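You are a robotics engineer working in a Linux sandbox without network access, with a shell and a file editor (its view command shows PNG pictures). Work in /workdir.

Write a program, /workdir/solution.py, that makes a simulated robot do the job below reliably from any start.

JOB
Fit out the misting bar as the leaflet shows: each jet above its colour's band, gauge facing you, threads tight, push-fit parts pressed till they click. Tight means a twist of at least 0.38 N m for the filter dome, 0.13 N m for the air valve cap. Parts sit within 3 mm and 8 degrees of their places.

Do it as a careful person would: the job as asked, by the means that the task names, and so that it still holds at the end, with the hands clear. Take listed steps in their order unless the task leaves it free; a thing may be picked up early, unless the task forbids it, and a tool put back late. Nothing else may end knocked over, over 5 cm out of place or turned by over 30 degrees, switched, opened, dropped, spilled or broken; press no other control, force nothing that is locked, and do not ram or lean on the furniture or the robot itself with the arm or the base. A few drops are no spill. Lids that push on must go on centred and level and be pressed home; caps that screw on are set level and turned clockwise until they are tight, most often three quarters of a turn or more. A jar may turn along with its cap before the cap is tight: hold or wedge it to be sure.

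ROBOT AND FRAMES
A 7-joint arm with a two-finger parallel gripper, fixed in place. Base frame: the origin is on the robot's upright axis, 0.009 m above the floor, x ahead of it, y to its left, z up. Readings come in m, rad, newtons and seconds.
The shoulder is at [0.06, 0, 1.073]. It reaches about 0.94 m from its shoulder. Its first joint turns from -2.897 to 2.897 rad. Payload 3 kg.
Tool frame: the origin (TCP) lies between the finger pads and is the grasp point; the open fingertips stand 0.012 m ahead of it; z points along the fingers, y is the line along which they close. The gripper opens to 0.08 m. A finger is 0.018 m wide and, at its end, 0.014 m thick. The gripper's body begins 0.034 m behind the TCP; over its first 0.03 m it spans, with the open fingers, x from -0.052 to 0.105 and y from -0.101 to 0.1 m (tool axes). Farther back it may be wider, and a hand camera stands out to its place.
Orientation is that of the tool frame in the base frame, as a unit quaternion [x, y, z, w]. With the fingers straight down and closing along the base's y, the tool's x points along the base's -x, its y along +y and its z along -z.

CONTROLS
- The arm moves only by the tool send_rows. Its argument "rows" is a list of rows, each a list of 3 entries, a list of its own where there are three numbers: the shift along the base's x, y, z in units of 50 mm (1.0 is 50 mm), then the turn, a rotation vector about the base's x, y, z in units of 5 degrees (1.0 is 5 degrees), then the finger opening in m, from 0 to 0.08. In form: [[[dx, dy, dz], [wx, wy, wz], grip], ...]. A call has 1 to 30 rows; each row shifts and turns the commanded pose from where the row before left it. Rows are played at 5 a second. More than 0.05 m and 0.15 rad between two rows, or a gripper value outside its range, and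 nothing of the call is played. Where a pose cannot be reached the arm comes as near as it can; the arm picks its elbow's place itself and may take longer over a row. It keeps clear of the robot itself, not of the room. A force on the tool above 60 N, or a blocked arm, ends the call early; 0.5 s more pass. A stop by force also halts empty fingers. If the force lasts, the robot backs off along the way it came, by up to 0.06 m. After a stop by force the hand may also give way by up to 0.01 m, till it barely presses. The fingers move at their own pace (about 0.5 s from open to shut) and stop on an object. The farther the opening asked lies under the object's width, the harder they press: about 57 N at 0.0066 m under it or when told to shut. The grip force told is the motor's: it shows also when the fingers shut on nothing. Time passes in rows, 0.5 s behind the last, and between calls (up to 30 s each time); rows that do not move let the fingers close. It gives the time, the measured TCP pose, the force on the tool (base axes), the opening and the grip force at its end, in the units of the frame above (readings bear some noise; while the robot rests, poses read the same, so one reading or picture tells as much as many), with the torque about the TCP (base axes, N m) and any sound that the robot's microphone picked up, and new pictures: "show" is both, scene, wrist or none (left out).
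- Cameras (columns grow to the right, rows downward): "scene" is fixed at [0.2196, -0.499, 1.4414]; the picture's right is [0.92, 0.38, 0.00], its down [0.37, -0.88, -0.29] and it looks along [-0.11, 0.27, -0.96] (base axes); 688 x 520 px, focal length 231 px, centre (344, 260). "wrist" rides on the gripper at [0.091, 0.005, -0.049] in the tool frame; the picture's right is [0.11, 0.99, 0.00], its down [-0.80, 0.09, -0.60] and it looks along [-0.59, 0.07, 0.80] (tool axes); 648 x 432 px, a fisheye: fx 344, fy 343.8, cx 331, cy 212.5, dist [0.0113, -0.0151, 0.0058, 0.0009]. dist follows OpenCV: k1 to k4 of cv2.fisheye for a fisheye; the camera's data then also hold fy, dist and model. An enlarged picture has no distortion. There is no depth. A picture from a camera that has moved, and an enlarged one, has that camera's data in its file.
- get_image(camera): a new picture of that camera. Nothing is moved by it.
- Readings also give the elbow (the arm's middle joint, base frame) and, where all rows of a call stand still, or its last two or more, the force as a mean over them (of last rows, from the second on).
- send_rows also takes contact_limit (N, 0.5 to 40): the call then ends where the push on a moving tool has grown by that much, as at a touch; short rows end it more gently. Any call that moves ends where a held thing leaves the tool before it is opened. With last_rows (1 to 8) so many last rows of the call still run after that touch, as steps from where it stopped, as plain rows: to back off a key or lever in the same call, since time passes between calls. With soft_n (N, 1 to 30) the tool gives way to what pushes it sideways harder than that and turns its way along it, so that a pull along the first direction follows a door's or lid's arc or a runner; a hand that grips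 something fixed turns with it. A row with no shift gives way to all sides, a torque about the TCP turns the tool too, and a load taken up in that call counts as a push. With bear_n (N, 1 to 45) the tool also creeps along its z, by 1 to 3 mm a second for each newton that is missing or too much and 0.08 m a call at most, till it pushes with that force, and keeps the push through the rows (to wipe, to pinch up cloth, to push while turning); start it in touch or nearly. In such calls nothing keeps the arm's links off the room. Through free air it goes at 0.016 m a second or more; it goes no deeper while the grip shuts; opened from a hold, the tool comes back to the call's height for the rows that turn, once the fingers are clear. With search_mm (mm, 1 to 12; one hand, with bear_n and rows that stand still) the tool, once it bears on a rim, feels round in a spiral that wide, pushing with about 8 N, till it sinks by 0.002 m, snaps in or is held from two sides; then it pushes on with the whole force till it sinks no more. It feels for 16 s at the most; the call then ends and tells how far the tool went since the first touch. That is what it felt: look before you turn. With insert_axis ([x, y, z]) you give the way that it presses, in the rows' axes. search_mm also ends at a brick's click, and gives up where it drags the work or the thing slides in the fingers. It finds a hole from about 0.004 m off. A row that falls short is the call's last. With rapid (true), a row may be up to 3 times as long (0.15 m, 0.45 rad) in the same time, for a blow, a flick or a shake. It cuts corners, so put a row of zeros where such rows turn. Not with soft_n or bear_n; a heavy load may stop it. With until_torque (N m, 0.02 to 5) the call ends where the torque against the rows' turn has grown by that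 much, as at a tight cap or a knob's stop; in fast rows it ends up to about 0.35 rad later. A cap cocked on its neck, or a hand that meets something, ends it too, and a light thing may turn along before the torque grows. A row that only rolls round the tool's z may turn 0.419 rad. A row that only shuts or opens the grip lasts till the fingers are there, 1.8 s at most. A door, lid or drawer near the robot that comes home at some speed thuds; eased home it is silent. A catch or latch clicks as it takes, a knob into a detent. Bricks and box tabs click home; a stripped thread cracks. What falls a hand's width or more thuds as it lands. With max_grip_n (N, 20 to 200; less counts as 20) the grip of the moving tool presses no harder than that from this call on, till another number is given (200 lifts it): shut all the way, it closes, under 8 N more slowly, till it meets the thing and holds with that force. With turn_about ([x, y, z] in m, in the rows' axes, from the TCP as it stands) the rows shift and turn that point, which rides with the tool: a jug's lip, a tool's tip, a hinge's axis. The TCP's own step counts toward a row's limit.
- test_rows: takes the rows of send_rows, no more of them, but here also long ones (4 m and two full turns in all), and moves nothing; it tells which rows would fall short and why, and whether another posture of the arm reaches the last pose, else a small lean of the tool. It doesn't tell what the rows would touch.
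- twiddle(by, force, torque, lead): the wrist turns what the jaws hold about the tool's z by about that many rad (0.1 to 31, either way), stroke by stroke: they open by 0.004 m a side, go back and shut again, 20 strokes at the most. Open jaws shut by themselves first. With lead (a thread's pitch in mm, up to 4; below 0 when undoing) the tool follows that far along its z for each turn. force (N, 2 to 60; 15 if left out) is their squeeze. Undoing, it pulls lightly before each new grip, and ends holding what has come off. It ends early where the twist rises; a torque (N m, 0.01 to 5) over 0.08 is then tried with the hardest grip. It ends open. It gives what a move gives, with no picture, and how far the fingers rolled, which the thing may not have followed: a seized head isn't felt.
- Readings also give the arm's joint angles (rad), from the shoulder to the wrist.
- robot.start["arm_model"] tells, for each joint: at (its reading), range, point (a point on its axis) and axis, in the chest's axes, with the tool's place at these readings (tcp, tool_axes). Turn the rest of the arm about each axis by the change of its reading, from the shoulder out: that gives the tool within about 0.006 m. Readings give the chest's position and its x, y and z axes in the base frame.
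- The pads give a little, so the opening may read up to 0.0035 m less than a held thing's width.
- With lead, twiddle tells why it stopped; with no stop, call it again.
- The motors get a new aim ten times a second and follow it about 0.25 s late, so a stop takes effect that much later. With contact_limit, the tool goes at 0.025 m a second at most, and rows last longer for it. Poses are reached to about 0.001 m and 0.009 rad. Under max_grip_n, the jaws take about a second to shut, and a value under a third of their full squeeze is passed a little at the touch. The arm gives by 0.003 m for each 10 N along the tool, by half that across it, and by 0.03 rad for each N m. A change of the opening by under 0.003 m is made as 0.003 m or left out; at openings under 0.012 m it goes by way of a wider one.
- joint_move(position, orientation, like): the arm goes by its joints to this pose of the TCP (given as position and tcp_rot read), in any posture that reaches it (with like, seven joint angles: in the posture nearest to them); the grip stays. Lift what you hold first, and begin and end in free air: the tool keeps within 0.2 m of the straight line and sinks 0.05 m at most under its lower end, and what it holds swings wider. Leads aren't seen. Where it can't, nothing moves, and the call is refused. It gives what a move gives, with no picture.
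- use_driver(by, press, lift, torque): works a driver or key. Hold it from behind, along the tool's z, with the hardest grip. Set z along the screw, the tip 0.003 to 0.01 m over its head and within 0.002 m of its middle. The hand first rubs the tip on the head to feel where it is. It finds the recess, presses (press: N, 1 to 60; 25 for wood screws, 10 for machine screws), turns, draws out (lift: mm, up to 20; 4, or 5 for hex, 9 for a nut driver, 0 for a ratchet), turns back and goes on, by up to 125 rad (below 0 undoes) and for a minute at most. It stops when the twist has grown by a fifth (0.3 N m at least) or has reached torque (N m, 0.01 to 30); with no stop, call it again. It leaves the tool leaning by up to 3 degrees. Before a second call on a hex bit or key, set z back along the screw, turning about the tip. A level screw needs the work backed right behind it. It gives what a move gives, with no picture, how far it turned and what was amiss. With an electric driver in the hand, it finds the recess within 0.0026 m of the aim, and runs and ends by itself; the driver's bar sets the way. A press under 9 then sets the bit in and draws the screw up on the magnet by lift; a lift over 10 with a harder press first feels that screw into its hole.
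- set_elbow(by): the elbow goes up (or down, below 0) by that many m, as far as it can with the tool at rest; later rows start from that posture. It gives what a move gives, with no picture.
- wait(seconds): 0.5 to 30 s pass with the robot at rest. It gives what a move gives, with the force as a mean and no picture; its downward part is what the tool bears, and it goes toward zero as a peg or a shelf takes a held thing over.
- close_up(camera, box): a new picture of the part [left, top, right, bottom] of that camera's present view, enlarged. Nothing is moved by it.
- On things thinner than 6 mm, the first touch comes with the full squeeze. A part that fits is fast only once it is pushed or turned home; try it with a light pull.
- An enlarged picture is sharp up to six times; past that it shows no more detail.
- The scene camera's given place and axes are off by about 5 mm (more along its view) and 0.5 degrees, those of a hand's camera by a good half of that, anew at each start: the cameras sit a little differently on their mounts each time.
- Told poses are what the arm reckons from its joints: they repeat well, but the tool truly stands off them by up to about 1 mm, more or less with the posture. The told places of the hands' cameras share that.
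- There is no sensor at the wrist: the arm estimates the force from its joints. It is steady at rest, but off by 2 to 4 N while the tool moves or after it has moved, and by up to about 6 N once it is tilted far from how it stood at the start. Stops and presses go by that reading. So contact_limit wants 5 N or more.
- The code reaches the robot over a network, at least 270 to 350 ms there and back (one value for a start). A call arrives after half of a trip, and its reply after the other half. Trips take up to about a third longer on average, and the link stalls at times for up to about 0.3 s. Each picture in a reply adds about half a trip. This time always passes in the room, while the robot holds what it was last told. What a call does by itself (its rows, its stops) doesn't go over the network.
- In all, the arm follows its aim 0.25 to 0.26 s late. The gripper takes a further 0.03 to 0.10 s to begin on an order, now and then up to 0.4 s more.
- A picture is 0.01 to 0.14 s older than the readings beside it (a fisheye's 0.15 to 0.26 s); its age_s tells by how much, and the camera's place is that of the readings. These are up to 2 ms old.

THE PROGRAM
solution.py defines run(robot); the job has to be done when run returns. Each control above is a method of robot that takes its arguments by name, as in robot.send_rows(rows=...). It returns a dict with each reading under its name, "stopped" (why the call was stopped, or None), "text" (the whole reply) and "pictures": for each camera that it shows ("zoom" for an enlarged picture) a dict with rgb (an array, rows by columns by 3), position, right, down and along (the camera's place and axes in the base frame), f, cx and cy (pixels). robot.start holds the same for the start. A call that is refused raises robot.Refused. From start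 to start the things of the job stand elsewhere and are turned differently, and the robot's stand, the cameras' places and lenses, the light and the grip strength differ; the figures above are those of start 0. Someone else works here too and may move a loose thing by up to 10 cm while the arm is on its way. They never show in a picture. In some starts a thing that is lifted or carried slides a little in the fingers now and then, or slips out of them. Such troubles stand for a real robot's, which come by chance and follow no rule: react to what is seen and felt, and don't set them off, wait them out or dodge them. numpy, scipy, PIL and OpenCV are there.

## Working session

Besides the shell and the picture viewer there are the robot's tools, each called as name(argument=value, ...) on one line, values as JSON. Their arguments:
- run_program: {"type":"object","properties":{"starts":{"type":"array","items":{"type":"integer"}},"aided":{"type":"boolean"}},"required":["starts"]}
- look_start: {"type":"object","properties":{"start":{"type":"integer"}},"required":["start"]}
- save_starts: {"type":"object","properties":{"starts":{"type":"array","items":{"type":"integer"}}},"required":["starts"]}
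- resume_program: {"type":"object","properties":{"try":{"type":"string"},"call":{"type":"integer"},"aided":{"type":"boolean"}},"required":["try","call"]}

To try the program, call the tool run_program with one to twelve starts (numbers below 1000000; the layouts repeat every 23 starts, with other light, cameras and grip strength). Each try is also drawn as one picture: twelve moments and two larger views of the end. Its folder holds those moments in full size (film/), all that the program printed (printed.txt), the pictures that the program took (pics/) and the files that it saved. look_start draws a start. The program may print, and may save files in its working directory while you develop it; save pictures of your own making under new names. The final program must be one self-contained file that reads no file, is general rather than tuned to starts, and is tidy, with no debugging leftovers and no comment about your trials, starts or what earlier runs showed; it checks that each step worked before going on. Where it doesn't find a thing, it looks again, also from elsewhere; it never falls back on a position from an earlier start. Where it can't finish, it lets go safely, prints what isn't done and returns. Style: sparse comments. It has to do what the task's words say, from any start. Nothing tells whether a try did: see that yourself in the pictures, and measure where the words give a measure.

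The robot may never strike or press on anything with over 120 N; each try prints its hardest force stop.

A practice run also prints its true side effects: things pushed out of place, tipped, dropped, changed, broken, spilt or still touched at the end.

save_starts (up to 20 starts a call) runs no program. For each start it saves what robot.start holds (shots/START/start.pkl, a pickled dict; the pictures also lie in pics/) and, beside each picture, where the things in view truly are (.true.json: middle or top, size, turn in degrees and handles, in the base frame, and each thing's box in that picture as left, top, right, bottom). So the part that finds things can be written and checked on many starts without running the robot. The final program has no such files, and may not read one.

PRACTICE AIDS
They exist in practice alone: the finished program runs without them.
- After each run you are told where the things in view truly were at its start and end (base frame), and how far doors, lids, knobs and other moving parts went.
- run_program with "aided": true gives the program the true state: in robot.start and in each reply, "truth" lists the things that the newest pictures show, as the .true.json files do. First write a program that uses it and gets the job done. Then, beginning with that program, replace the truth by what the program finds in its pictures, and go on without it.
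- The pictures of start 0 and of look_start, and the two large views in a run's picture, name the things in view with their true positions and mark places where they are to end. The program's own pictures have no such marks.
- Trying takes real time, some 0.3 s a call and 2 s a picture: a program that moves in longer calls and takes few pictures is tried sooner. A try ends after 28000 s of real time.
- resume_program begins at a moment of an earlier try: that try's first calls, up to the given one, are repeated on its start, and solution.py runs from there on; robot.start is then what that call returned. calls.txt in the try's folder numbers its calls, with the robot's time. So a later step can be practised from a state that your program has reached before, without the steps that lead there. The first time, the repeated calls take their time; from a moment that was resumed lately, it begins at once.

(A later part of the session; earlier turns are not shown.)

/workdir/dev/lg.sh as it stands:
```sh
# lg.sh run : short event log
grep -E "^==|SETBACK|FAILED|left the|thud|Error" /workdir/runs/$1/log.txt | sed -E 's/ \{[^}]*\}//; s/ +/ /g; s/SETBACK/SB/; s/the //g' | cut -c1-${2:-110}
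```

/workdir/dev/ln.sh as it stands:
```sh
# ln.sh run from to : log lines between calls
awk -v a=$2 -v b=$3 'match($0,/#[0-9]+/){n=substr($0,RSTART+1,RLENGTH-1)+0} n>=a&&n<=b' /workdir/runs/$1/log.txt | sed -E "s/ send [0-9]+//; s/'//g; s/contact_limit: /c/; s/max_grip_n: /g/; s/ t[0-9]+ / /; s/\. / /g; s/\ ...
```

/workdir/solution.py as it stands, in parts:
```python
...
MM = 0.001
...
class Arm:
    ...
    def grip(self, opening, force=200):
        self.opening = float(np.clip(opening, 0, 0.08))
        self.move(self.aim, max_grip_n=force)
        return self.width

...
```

run_program(starts=[24,54,34,59,38,63,41,42,43,67,53,29])

```text
start 24: the program ran to its end; ended at 1310 s after 580 calls; force stops 0; side effects: none; picture: runs/044_start24/film.png
truly, at the start (base frame, m): valve float middle [0.676, -0.024, 0.754], turned -133.0 degrees; mesh cartridge middle [0.337, 0.347, 0.765], turned 17.0 degrees; filter dome middle [0.316, 0.749, 0.761], turned 34.0 degrees; air valve cap middle [0.186, 0.586, 0.748], turned -34.0 degrees; small pressure gauge middle [0.677, 0.148, 0.747], turned 104.0 degrees; mist riser middle [0.505, 0.283, 0.779], turned -109.0 degrees; mist riser middle [0.537, 0.235, 0.779], turned -86.0 degrees; mist riser middle [0.568, 0.187, 0.779], turned 159.0 degrees; mist riser middle [0.6, 0.139, 0.779], turned 16.0 degrees; blue jet middle [0.482, 0.407, 0.745], turned -155.0 degrees; orange jet middle [0.759, 0.231, 0.745], turned 108.0 degrees; green jet middle [0.501, 0.098, 0.745], turned 180.0 degrees; red jet middle [0.546, -0.02, 0.745], turned 63.0 degrees; mist spreader middle [0.414, 0.491, 0.745], turned -144.0 degrees; mist spreader middle [0.666, 0.398, 0.745], turned -84.0 degrees; mist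 spreader middle [0.464, 0.117, 0.745], turned -6.0 degrees
truly, at the end (base frame, m): seal ring middle [0.482, 0.556, 0.794], turned -66.0 degrees; filter dome middle [0.482, 0.556, 0.827], turned 136.0 degrees; air valve cap middle [0.69, 0.239, 0.814], turned 165.0 degrees; small pressure gauge middle [0.519, 0.5, 0.812], turned -57.0 degrees; mist riser middle [0.553, 0.448, 0.818], turned -106.0 degrees; mist riser middle [0.587, 0.396, 0.818], turned -83.0 degrees; mist riser middle [0.621, 0.344, 0.818], turned 178.0 degrees; mist riser middle [0.656, 0.292, 0.818], turned 19.0 degrees; blue jet middle [0.553, 0.448, 0.862], turned -165.0 degrees; orange jet middle [0.587, 0.396, 0.862], turned -113.0 degrees; green jet middle [0.621, 0.344, 0.862], turned -179.0 degrees; red jet middle [0.656, 0.292, 0.862], turned -147.0 degrees; mist spreader middle [0.553, 0.448, 0.878], turned -156.0 degrees; mist spreader middle [0.656, 0.292, 0.878], turned 99.0 degrees; mist spreader middle [0.587, 0.396, 0.878], turned 12.0 degrees; mist spreader middle [0.621, 0.344, 0.878], turned -64.0 degrees
the float is not where it was expected
the ring has slipped out of the fingers
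the ring has slipped out of the fingers
The misting bar is fitted out.

start 54: the program ran to its end; ended at 1470 s after 629 calls; force stops 0; side effects: none; picture: runs/044_start54/film.png
truly, at the start (base frame, m): seal ring middle [0.16, 0.625, 0.775], turned -16.0 degrees; valve float middle [0.689, 0.355, 0.765], turned 167.0 degrees; mesh cartridge middle [0.042, 0.765, 0.778], turned -174.0 degrees; filter dome middle [0.303, 0.504, 0.773], turned 91.0 degrees; air valve cap middle [0.667, 0.16, 0.759], turned -104.0 degrees; small pressure gauge middle [0.171, 0.466, 0.758], turned 57.0 degrees; mist riser middle [0.426, 0.41, 0.793], turned -148.0 degrees; mist riser middle [0.485, 0.384, 0.793], turned -70.0 degrees; mist riser middle [0.544, 0.358, 0.793], turned -75.0 degrees; mist riser middle [0.603, 0.332, 0.793], turned -165.0 degrees; blue jet middle [0.712, 0.319, 0.755], turned 40.0 degrees; orange jet middle [0.454, 0.267, 0.755], turned 149.0 degrees; green jet middle [0.518, 0.456, 0.755], turned 9.0 degrees; red jet middle [0.734, 0.563, 0.755], turned 122.0 degrees; mist spreader middle [0.34, 0.593, 0.756], turned -5.0 degrees; mist spreader middle [0.152, 0.776, 0.756], turned 60.0 degrees
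truly, at the end (base frame, m): seal ring middle [0.305, 0.713, 0.81], turned -9.0 degrees; filter dome middle [0.305, 0.713, 0.847], turned -21.0 degrees; air valve cap middle [0.639, 0.454, 0.832], turned 123.0 degrees; small pressure gauge middle [0.364, 0.667, 0.83], turned -38.0 degrees; mist riser middle [0.419, 0.625, 0.836], turned -141.0 degrees; mist riser middle [0.474, 0.582, 0.836], turned -47.0 degrees; mist riser middle [0.529, 0.54, 0.836], turned -67.0 degrees; mist riser middle [0.584, 0.497, 0.836], turned -158.0 degrees; blue jet middle [0.419, 0.625, 0.886], turned -113.0 degrees; orange jet middle [0.474, 0.582, 0.886], turned -128.0 degrees; green jet middle [0.529, 0.54, 0.886], turned -95.0 degrees; red jet middle [0.584, 0.497, 0.886], turned -141.0 degrees; mist spreader middle [0.584, 0.497, 0.904], turned -13.0 degrees; mist spreader middle [0.529, 0.54, 0.904], turned 22.0 degrees; mist spreader middle [0.419, 0.625, 0.904], turned 85.0 degrees; mist spreader middle [0.474, 0.582, 0.904], turned -126.0 degrees
the fingers did not get the ring
the fingers did not get the gauge
the gauge is not where it was expected
the gauge is not where it was expected
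The misting bar is fitted out.

start 34: the program ran to its end; ended at 1754 s after 676 calls; force stops 0; side effects: none; picture: runs/044_start34/film.png
truly, at the start (base frame, m): seal ring middle [0.356, 0.582, 0.766], turned 120.0 degrees; valve float middle [0.606, 0.304, 0.758], turned -140.0 degrees; mesh cartridge middle [0.521, 0.612, 0.769], turned 158.0 degrees; filter dome middle [0.483, 0.443, 0.764], turned 10.0 degrees; air valve cap middle [0.542, 0.327, 0.752], turned 166.0 degrees; small pressure gauge middle [0.436, 0.323, 0.751], turned 19.0 degrees; mist riser middle [0.621, 0.249, 0.783], turned -118.0 degrees; mist riser middle [0.646, 0.197, 0.783], turned -42.0 degrees; mist riser middle [0.671, 0.145, 0.783], turned -93.0 degrees; mist riser middle [0.696, 0.093, 0.783], turned 118.0 degrees; blue jet middle [0.841, 0.016, 0.748], turned -121.0 degrees; orange jet middle [0.789, 0.133, 0.748], turned -32.0 degrees; green jet middle [0.498, 0.217, 0.748], turned 42.0 degrees; red jet middle [0.532, 0.171, 0.748], turned -81.0 degrees; mist spreader middle [0.508, 0.298, 0.749], turned -13.0 degrees; mist spreader middle [0.692, 0.302, 0.757], turned 38.0 degrees
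truly, at the end (base frame, m): seal ring middle [0.571, 0.529, 0.798], turned 98.0 degrees; valve float middle [0.796, 0.222, 0.808], turned 166.0 degrees; filter dome middle [0.571, 0.528, 0.831], turned -64.0 degrees; air valve cap middle [0.795, 0.222, 0.818], turned -77.0 degrees; small pressure gauge middle [0.611, 0.474, 0.816], turned -54.0 degrees; mist riser middle [0.648, 0.424, 0.822], turned -96.0 degrees; mist riser middle [0.685, 0.373, 0.822], turned -36.0 degrees; mist riser middle [0.721, 0.323, 0.822], turned -71.0 degrees; mist riser middle [0.758, 0.273, 0.822], turned 139.0 degrees; blue jet middle [0.648, 0.424, 0.866], turned -111.0 degrees; orange jet middle [0.685, 0.373, 0.866], turned -144.0 degrees; green jet middle [0.721, 0.323, 0.866], turned -127.0 degrees; red jet middle [0.758, 0.273, 0.866], turned -159.0 degrees; mist spreader middle [0.648, 0.424, 0.882], turned -7.0 degrees; mist spreader middle [0.692, 0.302, 0.757], turned 38.0 degrees; mist spreader middle [0.685, 0.373, 0.882], turned 178.0 degrees
the spreader is not where it was expected
the spreader is not where it was expected
the spreader is not to be found
the spreader is not to be found
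the spreader is not to be found
the spreader is not to be found
FAILED spreader
Not fitted: spreader

start 59: the program ran to its end; ended at 1202 s after 525 calls; force stops 0; side effects: none; picture: runs/044_start59/film.png
truly, at the start (base frame, m): seal ring middle [0.264, 0.505, 0.773], turned 107.0 degrees; valve float middle [0.757, 0.006, 0.764], turned 123.0 degrees; mesh cartridge middle [0.44, 0.4, 0.776], turned -144.0 degrees; filter dome middle [0.358, 0.571, 0.771], turned -87.0 degrees; air valve cap middle [0.733, 0.098, 0.759], turned -41.0 degrees; small pressure gauge middle [0.304, 0.657, 0.757], turned -59.0 degrees; mist riser middle [0.487, 0.252, 0.79], turned 15.0 degrees; mist riser middle [0.534, 0.218, 0.79], turned -28.0 degrees; mist riser middle [0.582, 0.183, 0.79], turned -144.0 degrees; mist riser middle [0.63, 0.149, 0.79], turned -16.0 degrees; blue jet middle [0.589, 0.391, 0.763], turned -95.0 degrees; orange jet middle [0.336, 0.379, 0.755], turned -31.0 degrees; green jet middle [0.408, 0.233, 0.755], turned -3.0 degrees; red jet middle [0.452, 0.463, 0.755], turned 146.0 degrees; mist spreader middle [0.568, 0.283, 0.756], turned 76.0 degrees; mist spreader middle [0.715, 0.314, 0.764], turned -109.0 degrees
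truly, at the end (base frame, m): seal ring middle [0.476, 0.595, 0.806], turned 67.0 degrees; filter dome middle [0.476, 0.595, 0.839], turned -171.0 degrees; air valve cap middle [0.696, 0.275, 0.826], turned 6.0 degrees; small pressure gauge middle [0.515, 0.538, 0.824], turned -56.0 degrees; mist riser middle [0.552, 0.485, 0.83], turned 20.0 degrees; mist riser middle [0.588, 0.433, 0.83], turned -9.0 degrees; mist riser middle [0.624, 0.38, 0.83], turned -125.0 degrees; mist riser middle [0.66, 0.327, 0.83], turned -10.0 degrees; blue jet middle [0.552, 0.485, 0.875], turned -134.0 degrees; orange jet middle [0.588, 0.433, 0.875], turned -179.0 degrees; green jet middle [0.624, 0.38, 0.875], turned 180.0 degrees; red jet middle [0.66, 0.327, 0.875], turned 157.0 degrees; mist spreader middle [0.588, 0.433, 0.892], turned 78.0 degrees; mist spreader middle [0.624, 0.38, 0.892], turned 150.0 degrees; mist spreader middle [0.552, 0.485, 0.892], turned 159.0 degrees; mist spreader middle [0.66, 0.327, 0.892], turned 4.0 degrees
the dome is not where it was expected
The misting bar is fitted out.

start 38: the program ran to its end; ended at 1413 s after 626 calls; force stops 0; side effects: none; picture: runs/044_start38/film.png
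truly, at the start (base frame, m): seal ring middle [0.131, 0.633, 0.77], turned -60.0 degrees; valve float middle [0.546, 0.187, 0.76], turned -89.0 degrees; mesh cartridge middle [0.292, 0.666, 0.773], turned -6.0 degrees; filter dome middle [0.217, 0.807, 0.768], turned -156.0 degrees; air valve cap middle [0.631, 0.358, 0.763], turned -109.0 degrees; small pressure gauge middle [0.75, 0.269, 0.753], turned 88.0 degrees; mist riser middle [0.452, 0.425, 0.787], turned 157.0 degrees; mist riser middle [0.493, 0.381, 0.787], turned 168.0 degrees; mist riser middle [0.535, 0.338, 0.787], turned -77.0 degrees; mist riser middle [0.577, 0.294, 0.787], turned -167.0 degrees; blue jet middle [0.447, 0.529, 0.751], turned -114.0 degrees; orange jet middle [0.378, 0.311, 0.751], turned 168.0 degrees; green jet middle [0.598, 0.149, 0.751], turned 88.0 degrees; red jet middle [0.567, 0.382, 0.751], turned -23.0 degrees; mist spreader middle [0.33, 0.424, 0.752], turned 87.0 degrees; mist spreader middle [0.388, 0.487, 0.752], turned -139.0 degrees
truly, at the end (base frame, m): seal ring middle [0.373, 0.707, 0.803], turned -63.0 degrees; filter dome middle [0.373, 0.708, 0.837], turned -23.0 degrees; air valve cap middle [0.634, 0.409, 0.823], turned 22.0 degrees; small pressure gauge middle [0.419, 0.655, 0.822], turned -49.0 degrees; mist riser middle [0.462, 0.606, 0.827], turned 168.0 degrees; mist riser middle [0.505, 0.556, 0.827], turned 179.0 degrees; mist riser middle [0.548, 0.507, 0.827], turned -65.0 degrees; mist riser middle [0.591, 0.458, 0.827], turned -156.0 degrees; blue jet middle [0.462, 0.606, 0.874], turned -90.0 degrees; orange jet middle [0.505, 0.556, 0.874], turned -90.0 degrees; green jet middle [0.548, 0.507, 0.874], turned -139.0 degrees; red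 jet middle [0.591, 0.458, 0.874], turned 160.0 degrees; mist spreader middle [0.505, 0.556, 0.891], turned 84.0 degrees; mist spreader middle [0.462, 0.606, 0.891], turned -143.0 degrees; mist spreader middle [0.548, 0.507, 0.891], turned -47.0 degrees; mist spreader middle [0.591, 0.458, 0.891], turned -42.0 degrees
the fingers did not get the ring
The misting bar is fitted out.

start 63: the program ran to its end; ended at 1226 s after 298 calls; force stops 0; side effects: none; picture: runs/044_start63/film.png
truly, at the start (base frame, m): seal ring middle [0.264, 0.557, 0.767], turned -67.0 degrees; valve float middle [0.825, 0.009, 0.758], turned -58.0 degrees; mesh cartridge middle [0.442, 0.387, 0.771], turned -173.0 degrees; filter dome middle [0.412, 0.54, 0.765], turned 88.0 degrees; air valve cap middle [0.763, 0.173, 0.752], turned -144.0 degrees; small pressure gauge middle [0.447, 0.777, 0.75], turned 3.0 degrees; mist riser middle [0.53, 0.325, 0.786], turned 21.0 degrees; mist riser middle [0.57, 0.275, 0.786], turned 179.0 degrees; mist riser middle [0.609, 0.225, 0.786], turned -72.0 degrees; mist riser middle [0.648, 0.176, 0.786], turned -115.0 degrees; blue jet middle [0.64, 0.263, 0.748], turned -173.0 degrees; orange jet middle [0.52, 0.117, 0.748], turned -176.0 degrees; green jet middle [0.602, 0.397, 0.756], turned -170.0 degrees; red jet middle [0.488, 0.437, 0.748], turned 15.0 degrees; mist spreader middle [0.279, 0.412, 0.749], turned -140.0 degrees; mist spreader middle [0.156, 0.647, 0.749], turned -53.0 degrees
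truly, at the end (base frame, m): seal ring middle [0.447, 0.63, 0.802], turned -72.0 degrees; filter dome middle [0.447, 0.629, 0.839], turned -110.0 degrees; air valve cap middle [0.717, 0.31, 0.824], turned 163.0 degrees; small pressure gauge middle [0.521, 0.826, 0.75], turned 4.0 degrees; mist riser middle [0.53, 0.325, 0.786], turned 21.0 degrees; mist riser middle [0.57, 0.275, 0.786], turned 179.0 degrees; mist riser middle [0.609, 0.225, 0.786], turned -72.0 degrees; mist riser middle [0.648, 0.176, 0.786], turned -115.0 degrees; blue jet middle [0.64, 0.263, 0.748], turned -173.0 degrees; orange jet middle [0.52, 0.117, 0.748], turned -176.0 degrees; green jet middle [0.374, 0.361, 0.748], turned -140.0 degrees; red jet middle [0.488, 0.437, 0.748], turned 15.0 degrees; mist spreader middle [0.279, 0.412, 0.749], turned -140.0 degrees; mist spreader middle [0.156, 0.647, 0.749], turned -53.0 degrees; mist spreader middle [0.382, 0.434, 0.749], turned 179.0 degrees; mist spreader middle [0.471, 0.203, 0.749], turned 63.0 degrees
the gauge is not where it was expected
the gauge is not where it was expected
there is no room to grip the gauge
there is no room to grip the gauge
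there is no room to grip the gauge
there is no room to grip the gauge
there is no room to grip the gauge
there is no room to grip the gauge
there is no room to grip the gauge
there is no room to grip the gauge
there is no room to grip the gauge
there is no room to grip the gauge
there is no room to grip the gauge
FAILED gauge
Not fitted: gauge, riser, riser, riser, riser, blue jet, orange jet, green jet, red jet, spreader, spreader, spreader, spreader

start 41: the program ran to its end; ended at 1055 s after 462 calls; force stops 0; side effects: none; picture: runs/044_start41/film.png
truly, at the start (base frame, m): seal ring middle [0.163, 0.592, 0.765], turned -41.0 degrees; valve float middle [0.4, 0.44, 0.757], turned -34.0 degrees; mesh cartridge middle [0.364, 0.522, 0.768], turned 170.0 degrees; filter dome middle [0.23, 0.711, 0.763], turned 5.0 degrees; air valve cap middle [0.811, 0.373, 0.751], turned 27.0 degrees; small pressure gauge middle [0.309, 0.778, 0.75], turned -127.0 degrees; mist riser middle [0.432, 0.38, 0.781], turned -102.0 degrees; mist riser middle [0.48, 0.35, 0.781], turned -164.0 degrees; mist riser middle [0.528, 0.321, 0.781], turned 131.0 degrees; mist riser middle [0.576, 0.292, 0.781], turned -86.0 degrees; blue jet middle [0.528, 0.148, 0.748], turned -97.0 degrees; orange jet middle [0.286, 0.409, 0.748], turned 74.0 degrees; green jet middle [0.686, 0.238, 0.748], turned 129.0 degrees; red jet middle [0.689, 0.317, 0.748], turned -139.0 degrees; mist spreader middle [0.261, 0.462, 0.748], turned 165.0 degrees; mist spreader middle [0.445, 0.471, 0.748], turned -95.0 degrees
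truly, at the end (base frame, m): seal ring middle [0.368, 0.653, 0.796], turned -71.0 degrees; filter dome middle [0.368, 0.653, 0.828], turned -111.0 degrees; air valve cap middle [0.634, 0.397, 0.815], turned 13.0 degrees; small pressure gauge middle [0.415, 0.608, 0.814], turned -44.0 degrees; mist riser middle [0.459, 0.566, 0.819], turned -86.0 degrees; mist riser middle [0.502, 0.523, 0.819], turned -163.0 degrees; mist riser middle [0.546, 0.481, 0.819], turned 147.0 degrees; mist riser middle [0.59, 0.439, 0.819], turned -70.0 degrees; blue jet middle [0.459, 0.566, 0.862], turned -118.0 degrees; orange jet middle [0.502, 0.523, 0.862], turned -150.0 degrees; green jet middle [0.546, 0.481, 0.862], turned -162.0 degrees; red jet middle [0.59, 0.439, 0.862], turned 161.0 degrees; mist spreader middle [0.546, 0.481, 0.878], turned 148.0 degrees; mist spreader middle [0.59, 0.439, 0.878], turned -77.0 degrees; mist spreader middle [0.502, 0.523, 0.878], turned -6.0 degrees; mist spreader middle [0.459, 0.566, 0.878], turned 122.0 degrees
The misting bar is fitted out.

start 42: the program ran to its end; ended at 1139 s after 494 calls; force stops 0; side effects: none; picture: runs/044_start42/film.png
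truly, at the start (base frame, m): seal ring middle [0.238, 0.639, 0.77], turned -49.0 degrees; valve float middle [0.675, 0.134, 0.762], turned 23.0 degrees; mesh cartridge middle [0.211, 0.78, 0.773], turned -55.0 degrees; filter dome middle [0.341, 0.623, 0.769], turned -166.0 degrees; air valve cap middle [0.771, 0.169, 0.757], turned -147.0 degrees; small pressure gauge middle [0.305, 0.727, 0.755], turned -15.0 degrees; mist riser middle [0.457, 0.361, 0.787], turned -142.0 degrees; mist riser middle [0.503, 0.329, 0.787], turned -13.0 degrees; mist riser middle [0.549, 0.298, 0.787], turned 30.0 degrees; mist riser middle [0.596, 0.266, 0.787], turned 130.0 degrees; blue jet middle [0.448, 0.529, 0.753], turned -25.0 degrees; orange jet middle [0.374, 0.357, 0.753], turned -137.0 degrees; green jet middle [0.395, 0.451, 0.753], turned 44.0 degrees; red jet middle [0.75, 0.28, 0.753], turned -11.0 degrees; mist spreader middle [0.385, 0.567, 0.754], turned -128.0 degrees; mist spreader middle [0.244, 0.76, 0.754], turned -29.0 degrees
truly, at the end (base frame, m): seal ring middle [0.434, 0.674, 0.801], turned -73.0 degrees; filter dome middle [0.434, 0.674, 0.834], turned -66.0 degrees; air valve cap middle [0.661, 0.382, 0.821], turned 177.0 degrees; small pressure gauge middle [0.474, 0.622, 0.819], turned -52.0 degrees; mist riser middle [0.512, 0.574, 0.824], turned -157.0 degrees; mist riser middle [0.549, 0.526, 0.824], turned -5.0 degrees; mist riser middle [0.586, 0.478, 0.824], turned 37.0 degrees; mist riser middle [0.624, 0.43, 0.824], turned 138.0 degrees; blue jet middle [0.512, 0.574, 0.868], turned -39.0 degrees; orange jet middle [0.549, 0.526, 0.868], turned -128.0 degrees; green jet middle [0.586, 0.478, 0.868], turned -108.0 degrees; red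 jet middle [0.624, 0.43, 0.868], turned -158.0 degrees; mist spreader middle [0.512, 0.574, 0.883], turned -150.0 degrees; mist spreader middle [0.586, 0.478, 0.883], turned -65.0 degrees; mist spreader middle [0.549, 0.526, 0.883], turned -133.0 degrees; mist spreader middle [0.624, 0.43, 0.883], turned 57.0 degrees
the spreader is not where it was expected
The misting bar is fitted out.

start 43: the program ran to its end; ended at 1092 s after 470 calls; force stops 0; side effects: none; picture: runs/044_start43/film.png
truly, at the start (base frame, m): valve float middle [0.151, 0.576, 0.756], turned -6.0 degrees; mesh cartridge middle [0.829, 0.222, 0.767], turned 80.0 degrees; filter dome middle [0.317, 0.417, 0.762], turned 16.0 degrees; air valve cap middle [0.826, 0.307, 0.75], turned -29.0 degrees; small pressure gauge middle [0.449, 0.389, 0.749], turned -167.0 degrees; mist riser middle [0.532, 0.382, 0.781], turned -20.0 degrees; mist riser middle [0.582, 0.356, 0.781], turned 114.0 degrees; mist riser middle [0.632, 0.329, 0.781], turned 121.0 degrees; mist riser middle [0.683, 0.303, 0.781], turned -20.0 degrees; blue jet middle [0.75, 0.324, 0.747], turned -145.0 degrees; orange jet middle [0.522, 0.456, 0.747], turned 105.0 degrees; green jet middle [0.378, 0.34, 0.747], turned 45.0 degrees; red jet middle [0.218, 0.461, 0.747], turned -4.0 degrees; mist spreader middle [0.482, 0.495, 0.747], turned 23.0 degrees; mist spreader middle [0.522, 0.251, 0.747], turned 83.0 degrees; mist spreader middle [0.467, 0.272, 0.747], turned -148.0 degrees
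truly, at the end (base frame, m): seal ring middle [0.399, 0.646, 0.795], turned 135.0 degrees; filter dome middle [0.4, 0.646, 0.828], turned 26.0 degrees; air valve cap middle [0.677, 0.396, 0.815], turned -124.0 degrees; small pressure gauge middle [0.449, 0.601, 0.813], turned -42.0 degrees; mist riser middle [0.494, 0.56, 0.818], turned -3.0 degrees; mist riser middle [0.54, 0.519, 0.818], turned 132.0 degrees; mist riser middle [0.586, 0.478, 0.818], turned 123.0 degrees; mist riser middle [0.631, 0.437, 0.818], turned -17.0 degrees; blue jet middle [0.494, 0.56, 0.862], turned -173.0 degrees; orange jet middle [0.54, 0.519, 0.862], turned 172.0 degrees; green jet middle [0.586, 0.478, 0.862], turned -165.0 degrees; red jet middle [0.631, 0.437, 0.862], turned -147.0 degrees; mist spreader middle [0.631, 0.437, 0.878], turned 12.0 degrees; mist spreader middle [0.54, 0.519, 0.878], turned 102.0 degrees; mist spreader middle [0.494, 0.56, 0.878], turned -131.0 degrees; mist spreader middle [0.586, 0.478, 0.878], turned 116.0 degrees
the blue jet is not where it was expected
The misting bar is fitted out.

start 67: the program ran to its end; ended at 1287 s after 564 calls; force stops 0; side effects: none; picture: runs/044_start67/film.png
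truly, at the start (base frame, m): seal ring middle [0.219, 0.625, 0.766], turned -48.0 degrees; valve float middle [0.496, 0.236, 0.757], turned -174.0 degrees; mesh cartridge middle [0.357, 0.434, 0.768], turned 165.0 degrees; filter dome middle [0.334, 0.815, 0.764], turned 91.0 degrees; air valve cap middle [0.699, 0.214, 0.752], turned -64.0 degrees; small pressure gauge middle [0.26, 0.702, 0.75], turned 27.0 degrees; mist riser middle [0.505, 0.401, 0.782], turned -48.0 degrees; mist riser middle [0.543, 0.359, 0.782], turned -48.0 degrees; mist riser middle [0.581, 0.317, 0.782], turned -48.0 degrees; mist riser middle [0.619, 0.275, 0.782], turned -48.0 degrees; blue jet middle [0.74, 0.276, 0.748], turned 97.0 degrees; orange jet middle [0.653, 0.313, 0.748], turned -16.0 degrees; green jet middle [0.761, 0.222, 0.748], turned 128.0 degrees; red jet middle [0.588, 0.599, 0.748], turned -68.0 degrees; mist spreader middle [0.394, 0.615, 0.749], turned -122.0 degrees; mist spreader middle [0.335, 0.506, 0.749], turned 37.0 degrees
truly, at the end (base frame, m): seal ring middle [0.426, 0.687, 0.797], turned -65.0 degrees; filter dome middle [0.426, 0.687, 0.829], turned 74.0 degrees; air valve cap middle [0.678, 0.411, 0.816], turned -118.0 degrees; small pressure gauge middle [0.47, 0.638, 0.815], turned -47.0 degrees; mist riser middle [0.512, 0.593, 0.82], turned -35.0 degrees; mist riser middle [0.553, 0.547, 0.82], turned -35.0 degrees; mist riser middle [0.595, 0.502, 0.82], turned -35.0 degrees; mist riser middle [0.636, 0.457, 0.82], turned -31.0 degrees; blue jet middle [0.512, 0.593, 0.864], turned -123.0 degrees; orange jet middle [0.553, 0.547, 0.865], turned -81.0 degrees; green jet middle [0.595, 0.502, 0.864], turned -104.0 degrees; red jet middle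 [0.636, 0.457, 0.864], turned 152.0 degrees; mist spreader middle [0.636, 0.457, 0.88], turned -117.0 degrees; mist spreader middle [0.553, 0.547, 0.881], turned 34.0 degrees; mist spreader middle [0.595, 0.502, 0.88], turned -43.0 degrees; mist spreader middle [0.512, 0.593, 0.88], turned -18.0 degrees
the ring has slipped out of the fingers
the orange jet has slipped out of the fingers
The misting bar is fitted out.

start 53: the program ran to its end; ended at 1263 s after 508 calls; force stops 0; side effects: none; picture: runs/044_start53/film.png
truly, at the start (base frame, m): seal ring middle [-0.002, 0.679, 0.76], turned -57.0 degrees; valve float middle [0.233, 0.578, 0.751], turned -162.0 degrees; mesh cartridge middle [0.057, 0.758, 0.763], turned 35.0 degrees; filter dome middle [0.206, 0.485, 0.758], turned 119.0 degrees; air valve cap middle [0.514, 0.323, 0.745], turned 36.0 degrees; small pressure gauge middle [0.24, 0.661, 0.748], turned -33.0 degrees; mist riser middle [0.365, 0.556, 0.777], turned 63.0 degrees; mist riser middle [0.414, 0.523, 0.777], turned -44.0 degrees; mist riser middle [0.464, 0.489, 0.777], turned -176.0 degrees; mist riser middle [0.514, 0.456, 0.777], turned 96.0 degrees; blue jet middle [0.4, 0.368, 0.741], turned 83.0 degrees; orange jet middle [0.439, 0.383, 0.741], turned 123.0 degrees; green jet middle [0.542, 0.51, 0.749], turned -102.0 degrees; red jet middle [0.444, 0.569, 0.749], turned 115.0 degrees; mist spreader middle [0.607, 0.425, 0.742], turned 85.0 degrees; mist spreader middle [0.292, 0.405, 0.742], turned -153.0 degrees
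truly, at the end (base frame, m): seal ring middle [0.202, 0.815, 0.741], turned 16.0 degrees; valve float middle [0.521, 0.56, 0.803], turned 168.0 degrees; mesh cartridge middle [0.057, 0.758, 0.763], turned 35.0 degrees; filter dome middle [0.206, 0.485, 0.758], turned 119.0 degrees; air valve cap middle [0.514, 0.323, 0.745], turned 36.0 degrees; small pressure gauge middle [0.24, 0.661, 0.748], turned -33.0 degrees; mist riser middle [0.365, 0.556, 0.777], turned 63.0 degrees; mist riser middle [0.414, 0.523, 0.777], turned -44.0 degrees; mist riser middle [0.464, 0.489, 0.777], turned -176.0 degrees; mist riser middle [0.514, 0.456, 0.777], turned 96.0 degrees; blue jet middle [0.4, 0.368, 0.741], turned 83.0 degrees; orange jet middle [0.439, 0.383, 0.741], turned 123.0 degrees; green jet middle [0.542, 0.51, 0.749], turned -102.0 degrees; red jet middle [0.563, 0.378, 0.741], turned -132.0 degrees; mist spreader middle [0.607, 0.425, 0.742], turned 85.0 degrees; mist spreader middle [0.292, 0.405, 0.742], turned -153.0 degrees
there is no room to grip the red jet
the fingers did not get the ring
the ring has slipped out of the fingers
the ring has slipped out of the fingers
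there is no room to grip the ring
there is no room to grip the ring
there is no room to grip the ring
there is no room to grip the ring
there is no room to grip the ring
there is no room to grip the ring
there is no room to grip the ring
FAILED ring
Not fitted: ring, cartridge, cap, dome, gauge, riser, riser, riser, riser, blue jet, orange jet, green jet, red jet, spreader, spreader, spreader, spreader

start 29: the program ran to its end; ended at 1063 s after 468 calls; force stops 0; side effects: none; picture: runs/044_start29/film.png
truly, at the start (base frame, m): seal ring middle [0.167, 0.579, 0.759], turned 95.0 degrees; valve float middle [0.084, 0.56, 0.751], turned -94.0 degrees; mesh cartridge middle [0.206, 0.659, 0.762], turned 42.0 degrees; filter dome middle [0.161, 0.708, 0.757], turned 23.0 degrees; air valve cap middle [0.705, 0.212, 0.746], turned 139.0 degrees; small pressure gauge middle [0.299, 0.461, 0.744], turned 175.0 degrees; mist riser middle [0.396, 0.363, 0.775], turned -131.0 degrees; mist riser middle [0.412, 0.31, 0.775], turned 2.0 degrees; mist riser middle [0.429, 0.256, 0.775], turned 145.0 degrees; mist riser middle [0.446, 0.203, 0.775], turned 136.0 degrees; blue jet middle [0.393, 0.53, 0.749], turned 68.0 degrees; orange jet middle [0.184, 0.436, 0.742], turned 93.0 degrees; green jet middle [0.647, 0.3, 0.742], turned -135.0 degrees; red jet middle [0.682, 0.327, 0.742], turned 127.0 degrees; mist spreader middle [0.446, 0.364, 0.743], turned 28.0 degrees; mist spreader middle [0.587, 0.166, 0.743], turned -162.0 degrees
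truly, at the end (base frame, m): seal ring middle [0.33, 0.661, 0.79], turned 86.0 degrees; filter dome middle [0.33, 0.661, 0.822], turned 16.0 degrees; air valve cap middle [0.548, 0.364, 0.809], turned -176.0 degrees; small pressure gauge middle [0.369, 0.608, 0.808], turned -53.0 degrees; mist riser middle [0.405, 0.559, 0.813], turned -125.0 degrees; mist riser middle [0.441, 0.511, 0.813], turned 23.0 degrees; mist riser middle [0.477, 0.462, 0.813], turned 151.0 degrees; mist riser middle [0.512, 0.413, 0.813], turned 157.0 degrees; blue jet middle [0.405, 0.559, 0.856], turned -127.0 degrees; orange jet middle [0.441, 0.511, 0.856], turned -147.0 degrees; green jet middle [0.477, 0.462, 0.856], turned -147.0 degrees; red jet middle [0.512, 0.413, 0.856], turned -159.0 degrees; mist spreader middle [0.441, 0.511, 0.871], turned 65.0 degrees; mist spreader middle [0.477, 0.462, 0.871], turned -141.0 degrees; mist spreader middle [0.405, 0.559, 0.871], turned -102.0 degrees; mist spreader middle [0.512, 0.413, 0.871], turned 166.0 degrees
The misting bar is fitted out.
```

```bash
cd /workdir; sh dev/ln.sh 044_start63 25 90 | cut -c1-130 | grep -n -B12 -A3 "SB\|SETBACK" | head -60; echo; sh dev/lg.sh 044_start53 | head -40
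```

```text
== #70 slot 0 float [ 3.5 -131. -0.4] tilt 1.0 az -123
== #85 slot 1 ring [-251.4 -165.2 24.8] tilt 1.0 az -22
SB advance fingers did not get ring
== #197 slot 1 ring [-251.4 -165.7 25.3] tilt 0.2 az 117
== #241 slot 1 ring [-135. 0.1 64.1] tilt 13.2 az 102
== #262 slot 1 ring [-135.1 -0.1 64.1] tilt 13.8 az 112
SB check_hold ring has slipped out of fingers
== #350 slot 1 ring [-134.3 1.7 64.6] tilt 16.4 az 61
== #371 slot 1 ring [-134.8 0.1 64.3] tilt 13.7 az 66
== #392 slot 1 ring [-134.7 0.1 63.8] tilt 12.6 az 73
SB check_hold ring has slipped out of fingers
== #440 slot 1 ring [-145.5 59.2 1.5] tilt 11.8 az 92
SB advance there is no room to grip ring
== #445 slot 1 ring [-145.8 56.6 4.8] tilt 12.2 az 91
SB advance there is no room to grip ring
== #450 slot 1 ring [-145.9 56. 5.7] tilt 12.2 az 91
SB advance there is no room to grip ring
== #471 slot 1 ring [-145.7 55.8 6. ] tilt 12.4 az 92
SB advance there is no room to grip ring
== #476 slot 1 ring [-145.7 55.8 6.1] tilt 12.2 az 89
SB advance there is no room to grip ring
== #481 slot 1 ring [-145.9 55.7 5.8] tilt 12.3 az 92
SB advance there is no room to grip ring
== #502 slot 1 ring [-145.7 55.9 6. ] tilt 12.4 az 92
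SB advance there is no room to grip ring
FAILED ring
```

```bash
cd /workdir; grep -n -i "gauge" runs/044_start63/log.txt | cut -c1-140 | head -12; sh dev/ln.sh 044_start53 85 262 | cut -c1-120 | awk 'NR<14 || NR>112'
```

```text
161:== #159 slot 5 gauge [ 555.  -300.9    0.3] tilt 8.9 az 91
164:SETBACK sight the gauge is not where it was expected
165: sight#162 gauge 0.52 [ 537.7 -301.2    0.6] tilt 0.4 az 14 moved [-17.3  -0.3   0.3]
169:== #165 slot 5 gauge None
182:SETBACK sight the gauge is not where it was expected
183: sight#186 gauge 0.00 [-281.4  120.3   11.6] tilt 90.0 az -43 moved [ 0.7  1.  -1.4]
187:== #189 slot 5 gauge None
192:SETBACK advance there is no room to grip the gauge
203:== #211 slot 5 gauge [-273.2  201.    13.9] tilt 91.2 az -37
206: sight#213 gauge 1.12 [-274.3  203.    11.5] tilt 90.0 az -36 moved [-1.1  2.  -2.4]
207:SETBACK advance there is no room to grip the gauge
211:== #216 slot 5 gauge [-274.3  203.    11.5] tilt 90.0 az -36
 seat#85 float 0.97 [259.6 -0.1 51.8] tilt 0.1 az -50 moved [ 0.3 -0.1 -0.1]
FILLED float
== #85 slot 1 ring [-251.4 -165.2 24.8] tilt 1.0 az -22
 #86 [-252.3 -166.7 76 ] F [-0 -0 0] w69.0 g0.0 
 sight#87 ring 0.96 [-251.4 -165.7 25.3] tilt 0.2 az 117 moved [ 0 -0.5 0.5]
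 #88 [-251 -165.6 64 ] F [-1 0 0] w69.0 g0.0 
 #89 {c9} [-250.8 -164.7 28.6] F [ 1 1 -0] w69.0 g0.1 
 #90 {g200} [-250.7 -164.6 28.6] F [ 0 -0 -0] w57.9 g0.1 
 #91 {g200} [-250.7 -164.6 28.7] F [ 0 -0 -0] w53.0 g0.1 
 #92 {g200} [-250.7 -164.6 28.7] F [ 1 -0 -0] w57.9 g0.1 
 #93 {g200} [-250.7 -164.6 28.7] F [ 0 -0 -0] w53.0 g0.1 
 #94 {g200} [-250.7 -164.6 28.7] F [ 0 -0 -0] w57.9 g0.1 
 #95 {g200} [-250.7 -164.6 28.7] F [ 0 -0 -0] w53.0 g0.1 
SB advance fingers did not get ring
 #195 [-249.8 -164.4 29.1] F [-0 -1 -1] w51.2 g38.4 
 #196 {g200} [-249.8 -164.4 29.1] F [-0 -1 -1] w61.1 g0.1 
 #197 {c20} [-250.1 -164 60.8] F [-1 -0 -2] w61.1 g0.0 
== #197 slot 1 ring [-251.4 -165.7 25.3] tilt 0.2 az 117
 #198 [-251.3 -164.7 75.2] F [ 0 0 -1] w68.2 g0.0 
 sight#199 ring 0.97 [-249.6 -164.9 25.2] tilt 0.3 az 153 moved [ 1.8 0.8 -0.1]
 #200 [-249.4 -164.9 63 ] F [-2 -0 -0] w68.2 g0.0 
 #201 {c9} [-249.3 -164.7 29.3] F [-1 0 0] w68.2 g0.0 
 #202 {g200} [-249.2 -164.5 29.4] F [-1 0 0] w58.1 g0.0 
 #203 {g200} [-249.2 -164.5 29.4] F [-1 -0 0] w53.1 g0.1 
 #204 {g200} [-249.2 -164.5 29.4] F [-1 0 0] w58.1 g0.0 
 #205 {g200} [-249.2 -164.5 29.4] F [-1 0 0] w53.1 g0.0 
 #206 {g200} [-249.2 -164.5 29.4] F [-1 0 0] w58.1 g0.0 
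 #207 {g200} [-249.2 -164.5 29.4] F [-1 0 0] w52.6 g2.3 
 #208 {g200} [-249.2 -164.5 29.4] F [-1 0 0] w57.6 g0.0 
 #209 {g200} [-249.2 -164.5 29.4] F [-1 0 0] w52.6 g0.5 
 #210 wait 0 {seconds: 0.5} [-249.2 -164.5 29.4] F [-1 0 0] w52.6 g0.1 
 #211 wait 0 {seconds: 0.5} [-249.2 -164.5 29.4] F [-1 0 0] w52.6 g0.4 
 #212 wait 0 {seconds: 0.5} [-249.2 -164.5 29.4] F [-1 0 0] w52.6 g1.0 
 #213 {g200} [-249.2 -164.5 29.4] F [-1 0 0] w57.8 g0.0 
 #214 {g200} [-249.2 -164.5 29.4] F [-1 0 0] w52.6 g0.0 
 #215 {g200} [-249.2 -164.5 29.4] F [-1 0 0] w57.8 g0.0 
 #216 {g200} [-249.2 -164.5 29.4] F [-1 0 0] w52.8 g0.1 
 #217 {g200} [-249.2 -164.5 29.4] F [-1 0 0] w57.8 g0.1 
 #218 {g200} [-249.2 -164.5 29.4] F [-1 0 0] w52.8 g0.5 
 #219 wait 0 {seconds: 0.5} [-249.2 -164.5 29.4] F [-1 0 0] w52.8 g0.1 
 #220 wait 0 {seconds: 0.5} [-249.2 -164.5 29.4] F [-1 -0 0] w52.8 g0.1 
 #221 wait 0 {seconds: 0.5} [-249.2 -164.5 29.4] F [-1 0 0] w52.8 g0.0 
 #222 {g200} [-249.2 -164.5 29.4] F [-1 0 0] w57.8 g0.0 
 #223 {g200} [-249.2 -164.5 29.4] F [-1 0 0] w52.8 g0.0 
 #224 {g200} [-249.2 -164.5 29.4] F [-1 0 0] w57.8 g0.0 
 #225 {g200} [-249.2 -164.5 29.4] F [-1 0 0] w52.5 g3.1 
 #226 {g200} [-249.3 -164.6 29.4] F [-1 0 0] w57.4 g0.0 
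 #227 {g200} [-249.2 -164.5 29.4] F [-1 -0 0] w52.6 g0.6 
 #228 wait 0 {seconds: 0.5} [-249.2 -164.5 29.4] F [-1 -0 0] w52.6 g0.7 
 #229 wait 0 {seconds: 0.5} [-249.2 -164.5 29.4] F [-1 -0 0] w52.6 g0.9 
 #230 wait 0 {seconds: 0.5} [-249.2 -164.5 29.4] F [-1 -0 0] w52.6 g1.2 
 #231 {c40} [-249.3 -164.9 53.3] F [ 1 -0 -1] w52.6 g0.6 
 hold#232 ring 0.97 d [-0.31 -0.04 0.11] rot [ 0.25 -0.36 0.01] grip [-0.31 -0.04 3.63]
 #233 [-156 -29.5 100.4] F [-0 -0 0] w52.6 g0.7 
 #234 [-135.2 0.4 80.6] F [-0 -1 1] w52.6 g0.4 
 hold#235 ring 0.95 d [-0.08 -0.04 -0.05] rot [-0.1 0 0.01] grip [-0.39 -0.07 3.58]
 mouth#236 [-0.27 0.79 -0.27] q [ 1.23 1.09 0.3 1.06 -0.3 1.04 0.24]
 #237 [-135.7 1.2 77.7] F [-0 0 -1] w52.6 g0.1 
 #238 {c8} [-135.4 1.1 70.4] F [ 0 0 -1] w52.6 g0.7 
 lowered#238: calls 1 tool-lowest [-0.5 0.7 -0.4] allowed 1.5 lean 0
 #239 {g200} [-135.4 1.1 70.5] F [-0 0 -1] w62.7 g0.0 
 #240 [-136.1 0.6 116.1] F [-1 -1 -0] w62.7 g0.1 
 seat#241 ring 0.91 [-135 0.1 64.1] tilt 13.2 az 102 moved [-0.4 0.1 5.7]
== #241 slot 1 ring [-135 0.1 64.1] tilt 13.2 az 102
 #242 [-133.9 0.2 110.9] F [ 0 -1 -0] w79.7 g0.1 
 #243 [-134 0.3 99.6] F [-0 1 1] w79.7 g0.0 
 #244 {c9} [-134 0.6 71.2] F [-0 -1 0] w79.7 g0.2 
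 #245 {g200} [-134 0.5 71.3] F [-0 -1 -0] w60.6 g0.1 
 #246 {g200} [-134 0.5 71.3] F [-0 -1 -0] w56.6 g0.1 
 #247 {g200} [-133.9 0.5 71.3] F [-1 -0 0] w53.8 g0.0 
 #248 {g200} [-133.9 0.5 71.3] F [-1 -0 0] w63.7 g0.0 
 #249 [-134 0.5 116 ] F [-0 -0 -0] w63.7 g0.0 
 #250 [-134.6 0.5 111.3] F [-1 0 0] w79.7 g0.0 
 #251 [-134.5 0.6 99.4] F [-1 -0 1] w79.7 g0.1 
 #252 {c9} [-134.1 -0.1 70.9] F [-1 0 -1] w79.7 g0.1 
 #253 {g200} [-134 -0.1 70.9] F [-1 0 -1] w60.6 g0.0 
 #254 {g200} [-134 -0.1 70.9] F [-1 0 -1] w56.6 g0.0 
 #255 {g200} [-134 -0.1 70.9] F [-1 0 -1] w53.8 g0.0 
 #256 {g200} [-134 -0.1 71 ] F [-1 0 -1] w63.7 g0.1 
 #257 [-134.6 0.1 116.3] F [0 0 0] w63.7 g0.0 
 #258 {g200} [-134.6 0.1 116.2] F [-0 0 0] w45.8 g0.1 
 #259 {c6} [-134.5 0.4 82.1] F [-2 -0 1] w45.8 g0.0 TOUCH 
 #260 {g200} [-134.3 0.4 82.1] F [-1 -0 0] w55.7 g0.0 
 #261 [-133.5 0.2 126.8] F [-1 -1 -0] w55.7 g0.0 
 seat#262 ring 0.98 [-135.1 -0.1 64.1] tilt 13.8 az 112 moved [-0.5 -0.1 5.7]
== #262 slot 1 ring [-135.1 -0.1 64.1] tilt 13.8 az 112
```

```bash
cd /workdir; cat dev/ring.py; for r in 53 54 38; do echo $r; awk '/slot 1 ring/{f=1} f&&/did not get/{exit} f' runs/044_start$r/log.txt | grep -oE "w[0-9.]+ g[0-9.]+" | awk '{printf "%s/%s ", substr($1,2), substr($2,2)}' | sed -E 's/5[6-9]\.[0-9]\/0\.[0-2] //g; s/6[0-2]\.[0-9]\/0\.[0-2] //g'; echo; done; sh dev/ln.sh 044_start53 96 125 | cut -c1-80
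```

```text
import re,glob,sys
for f in sorted(glob.glob(f'/workdir/runs/{sys.argv[1]}*/log.txt')):
    print(f.split('/')[-2]); on=False; out=[]; k=0
    for l in open(f):
        if l.startswith('=='):
            if on: print('  ',' '.join(out))
            on=' ring' in l; out=[l.split()[1]]; k=0
        if not on: continue
        m=re.search(r'#(\d+) send \d+ (\{.*\})? t\d+ \[(.*?)\] F \[(.*?)\] w([\d.-]+) g([\d.-]+)(.*)',l)
        if m:
            if 'contact_limit\': 9' in l: k=1; out.append('z%s:'%m[3].split()[2]); G=[]
            elif k and 'max_grip' in l: G.append(m[5]+'/'+m[6])
            elif k: out+=['n%d'%(len(G)//2)]+G[1::2][-3:]+['| up',m[3].split()[2]+':'+m[5]+'/'+m[6]+'!'*('left' in l)]; k=0
            elif 'left' in l: out.append('left@%s g%s'%(m[3].split(),m[6]))
        m=re.search(r'hold#\d+ ring ([\d.]+) d \[(.*?)\] rot \[(.*?)\]',l)
        if m: out.append('H%s d%s r%s'%(m[1],[round(float(x)) for x in m[2].split()],[round(float(x)) for x in m[3].split()][:2]))
        if 'seat#' in l: out.append('SEAT '+l.split()[2]+l.split('moved')[1].strip())
    if on: print('  ',' '.join(out))
53
69.0/0.0 69.0/0.0 69.0/0.1 53.0/0.1 53.0/0.1 53.0/0.1 53.0/0.0 53.0/0.0 51.8/0.3 51.8/0.0 51.8/0.1 51.8/0.0 51.8/0.2 51.8/0.0 51.8/0.1 51.8/0.1 51.8/0.0 51.8/3.4 51.8/0.4 51.8/0.0 51.8/3.5 51.8/0.6 51.8/0.7 51.8/0.6 51.8/0.4 51.8/0.0 51.8/3.5 51.8/0.3 51.8/3.3 51.8/0.2 51.8/0.0 51.8/3.6 51.8/0.2 51.8/3.6 51.8/0.4 51.8/0.1 51.8/3.6 51.8/0.4 51.8/3.2 51.8/0.1 51.8/0.0 51.8/3.5 51.8/0.6 51.8/0.2 51.8/0.8 51.8/0.2 51.8/4.3 51.8/0.6 51.8/0.7 51.8/0.1 51.8/0.7 51.8/0.0 51.8/3.5 51.8/0.5 51.8/0.5 51.8/0.6 51.8/0.1 51.8/3.1 51.8/0.6 51.8/0.2 51.8/0.0 51.8/0.4 51.8/0.0 
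54
71.9/0.0 71.9/0.0 71.9/0.1 56.1/0.4 55.8/2.7 56.1/0.8 56.1/0.3 56.1/0.5 56.1/1.0 55.8/2.4 56.1/0.9 56.1/0.3 56.1/2.7 56.1/0.5 56.1/0.3 56.1/0.4 56.1/2.7 56.1/0.5 56.1/0.5 56.1/0.5 56.1/2.6 56.1/0.4 55.8/2.4 56.1/0.5 56.1/0.3 56.1/0.3 56.1/2.7 56.1/0.3 56.1/0.3 56.1/3.1 56.1/1.0 56.1/0.5 56.1/0.7 56.1/2.7 56.1/2.9 56.1/0.4 55.8/2.9 56.1/0.5 56.1/0.3 56.1/0.5 55.8/2.5 55.8/3.3 56.1/0.8 56.1/0.6 55.8/2.7 
38
69.0/0.0 69.0/0.1 69.0/0.1 53.1/0.1 53.1/0.0 53.1/0.1 53.1/0.0 53.1/0.0 52.1/1.3 52.1/0.2 52.1/0.8 52.1/0.7 52.1/0.1 52.1/0.1 52.1/0.1 52.1/0.1 52.1/0.1 52.1/0.1 52.1/3.8 52.1/0.1 52.1/4.0 52.1/0.0 52.1/0.4 52.1/3.6 52.1/0.7 52.1/0.2 52.1/0.6 52.1/0.8 52.1/4.1 52.1/0.7 52.1/0.9 52.1/0.0 52.1/0.7 52.1/0.2 52.1/3.7 52.1/0.2 52.1/0.2 52.1/3.5 52.1/0.0 52.1/3.9 52.1/0.3 52.1/0.2 52.1/2.9 52.1/0.8 52.1/0.8 52.1/0.2 52.1/0.6 52.1/3.1 52.1/0.3 52.1/0.4 52.1/3.6 52.1/0.6 52.1/0.3 52.1/0.8 52.1/0.1 52.1/3.7 52.1/0.7 52.1/0.5 52.1/0.6 52.1/0.3 52.1/0.1 52.1/2.9 52.1/0.4 52.1/3.6 52.1/0.6 52.1/0.3 52.1/0.3 52.1/0.6 52.1/0.2 
 #96 {g200} [-250.7 -164.6 28.7] F [ 0 -0 -0] w57.9 g0.1 
 #97 {g200} [-250.7 -164.6 28.7] F [ 0 -0 -0] w53.0 g0.0 
 #98 {g200} [-250.7 -164.6 28.7] F [ 0 -0 -0] w57.9 g0.1 
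 #99 {g200} [-250.7 -164.6 28.7] F [ 0 -0 -0] w53.0 g0.0 
 #100 {g200} [-250.7 -164.6 28.7] F [ 0 -0 -0] w57.9 g0.1 
 #101 {g200} [-250.7 -164.6 28.7] F [ 0 -0 -0] w51.8 g0.3 
 #102 {g200} [-250.7 -164.6 28.7] F [ 0 -0 -0] w57.9 g0.1 
 #103 {g200} [-250.7 -164.6 28.7] F [ 0 -0 -0] w51.8 g0.0 
 #104 {g200} [-250.7 -164.6 28.7] F [ 0 -0 -0] w57.9 g0.1 
 #105 {g200} [-250.7 -164.6 28.7] F [ 0 -0 -0] w51.8 g0.1 
 #106 {g200} [-250.7 -164.6 28.7] F [ 0 -0 -0] w57.9 g0.0 
 #107 {g200} [-250.7 -164.6 28.7] F [ 0 -0 -0] w51.8 g0.0 
 #108 {g200} [-250.7 -164.6 28.7] F [ 0 -0 -0] w57.9 g0.1 
 #109 {g200} [-250.7 -164.6 28.7] F [ 0 -0 -0] w51.8 g0.2 
 #110 {g200} [-250.7 -164.6 28.7] F [ 0 -0 -0] w57.9 g0.0 
 #111 {g200} [-250.7 -164.6 28.7] F [ 0 -0 -0] w51.8 g0.0 
 #112 {g200} [-250.7 -164.6 28.7] F [ 0 -0 -0] w57.9 g0.1 
 #113 {g200} [-250.7 -164.6 28.7] F [ 0 -0 -0] w51.8 g0.1 
 #114 {g200} [-250.7 -164.6 28.7] F [ 0 -0 -0] w57.9 g0.1 
 #115 {g200} [-250.7 -164.6 28.7] F [ 0 -0 -0] w51.8 g0.1 
 #116 {g200} [-250.7 -164.6 28.7] F [ 0 -0 -0] w57.9 g0.1 
 #117 {g200} [-250.7 -164.6 28.7] F [ 0 -0 -0] w51.8 g0.0 
 #118 {g200} [-250.7 -164.6 28.7] F [ 0 -0 -0] w57.9 g0.1 
 #119 {g200} [-250.7 -164.6 28.7] F [ 1 -0 -0] w51.8 g3.4 
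 #120 {g200} [-250.7 -164.6 28.7] F [ 0 -0 -0] w57.8 g0.1 
 #121 {g200} [-250.7 -164.6 28.7] F [ 0 -0 -0] w51.8 g0.4 
 #122 {g200} [-250.7 -164.6 28.7] F [ 0 -0 -0] w57.8 g0.0 
 #123 {g200} [-250.7 -164.6 28.7] F [ 0 -0 -0] w51.8 g0.0 
 #124 {g200} [-250.7 -164.6 28.7] F [ 0 -0 -0] w57.9 g0.0 
 #125 {g200} [-250.7 -164.6 28.7] F [ 0 -0 -0] w51.8 g3.5 
```

```bash
cd /workdir; cat > dev/x6.py <<'E'
def run(robot):
    arm=Arm(robot)
    for aim in (60,):
      for k in range(14):
        a=arm.grip((aim+5+0.2*k)*MM); b=arm.grip(aim*MM); print('A %.1f: %.2f %.2f'%(aim+5+.2*k,a*1e3,b*1e3),end=' | ')
    print()
    for k in range(14):
        a=arm.grip((65)*MM); b=arm.grip((60-.2*k)*MM); print('B %.1f: %.2f %.2f'%(60-.2*k,a*1e3,b*1e3),end=' | ')
    print()
    for k in range(14):
        a=arm.grip((65-.2*k)*MM); b=arm.grip((60-.2*k)*MM); print('C %.1f: %.2f %.2f'%(60-.2*k,a*1e3,b*1e3),end=' | ')
    print()
    for k in range(14):
        a=arm.grip((65)*MM,20); b=arm.grip((60-.2*k)*MM,20); print('D %.1f: %.2f %.2f'%(60-.2*k,a*1e3,b*1e3),end=' | ')
    print()
    for k in range(14):
        a=arm.grip((63.2-.2*k)*MM); b=arm.grip((60-.2*k)*MM); print('E %.1f: %.2f %.2f'%(60-.2*k,a*1e3,b*1e3),end=' | ')
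E
cat src/*.py dev/x6.py > solution.py; grep -n "^ *8[89]\|^ *9[01]" runs/044_start53/calls.txt | cut -c1-150
```

```text
88:88 211.3 s send_rows
89:89 213.8 s send_rows
90:90 215.2 s send_rows
91:91 216.5 s send_rows
```

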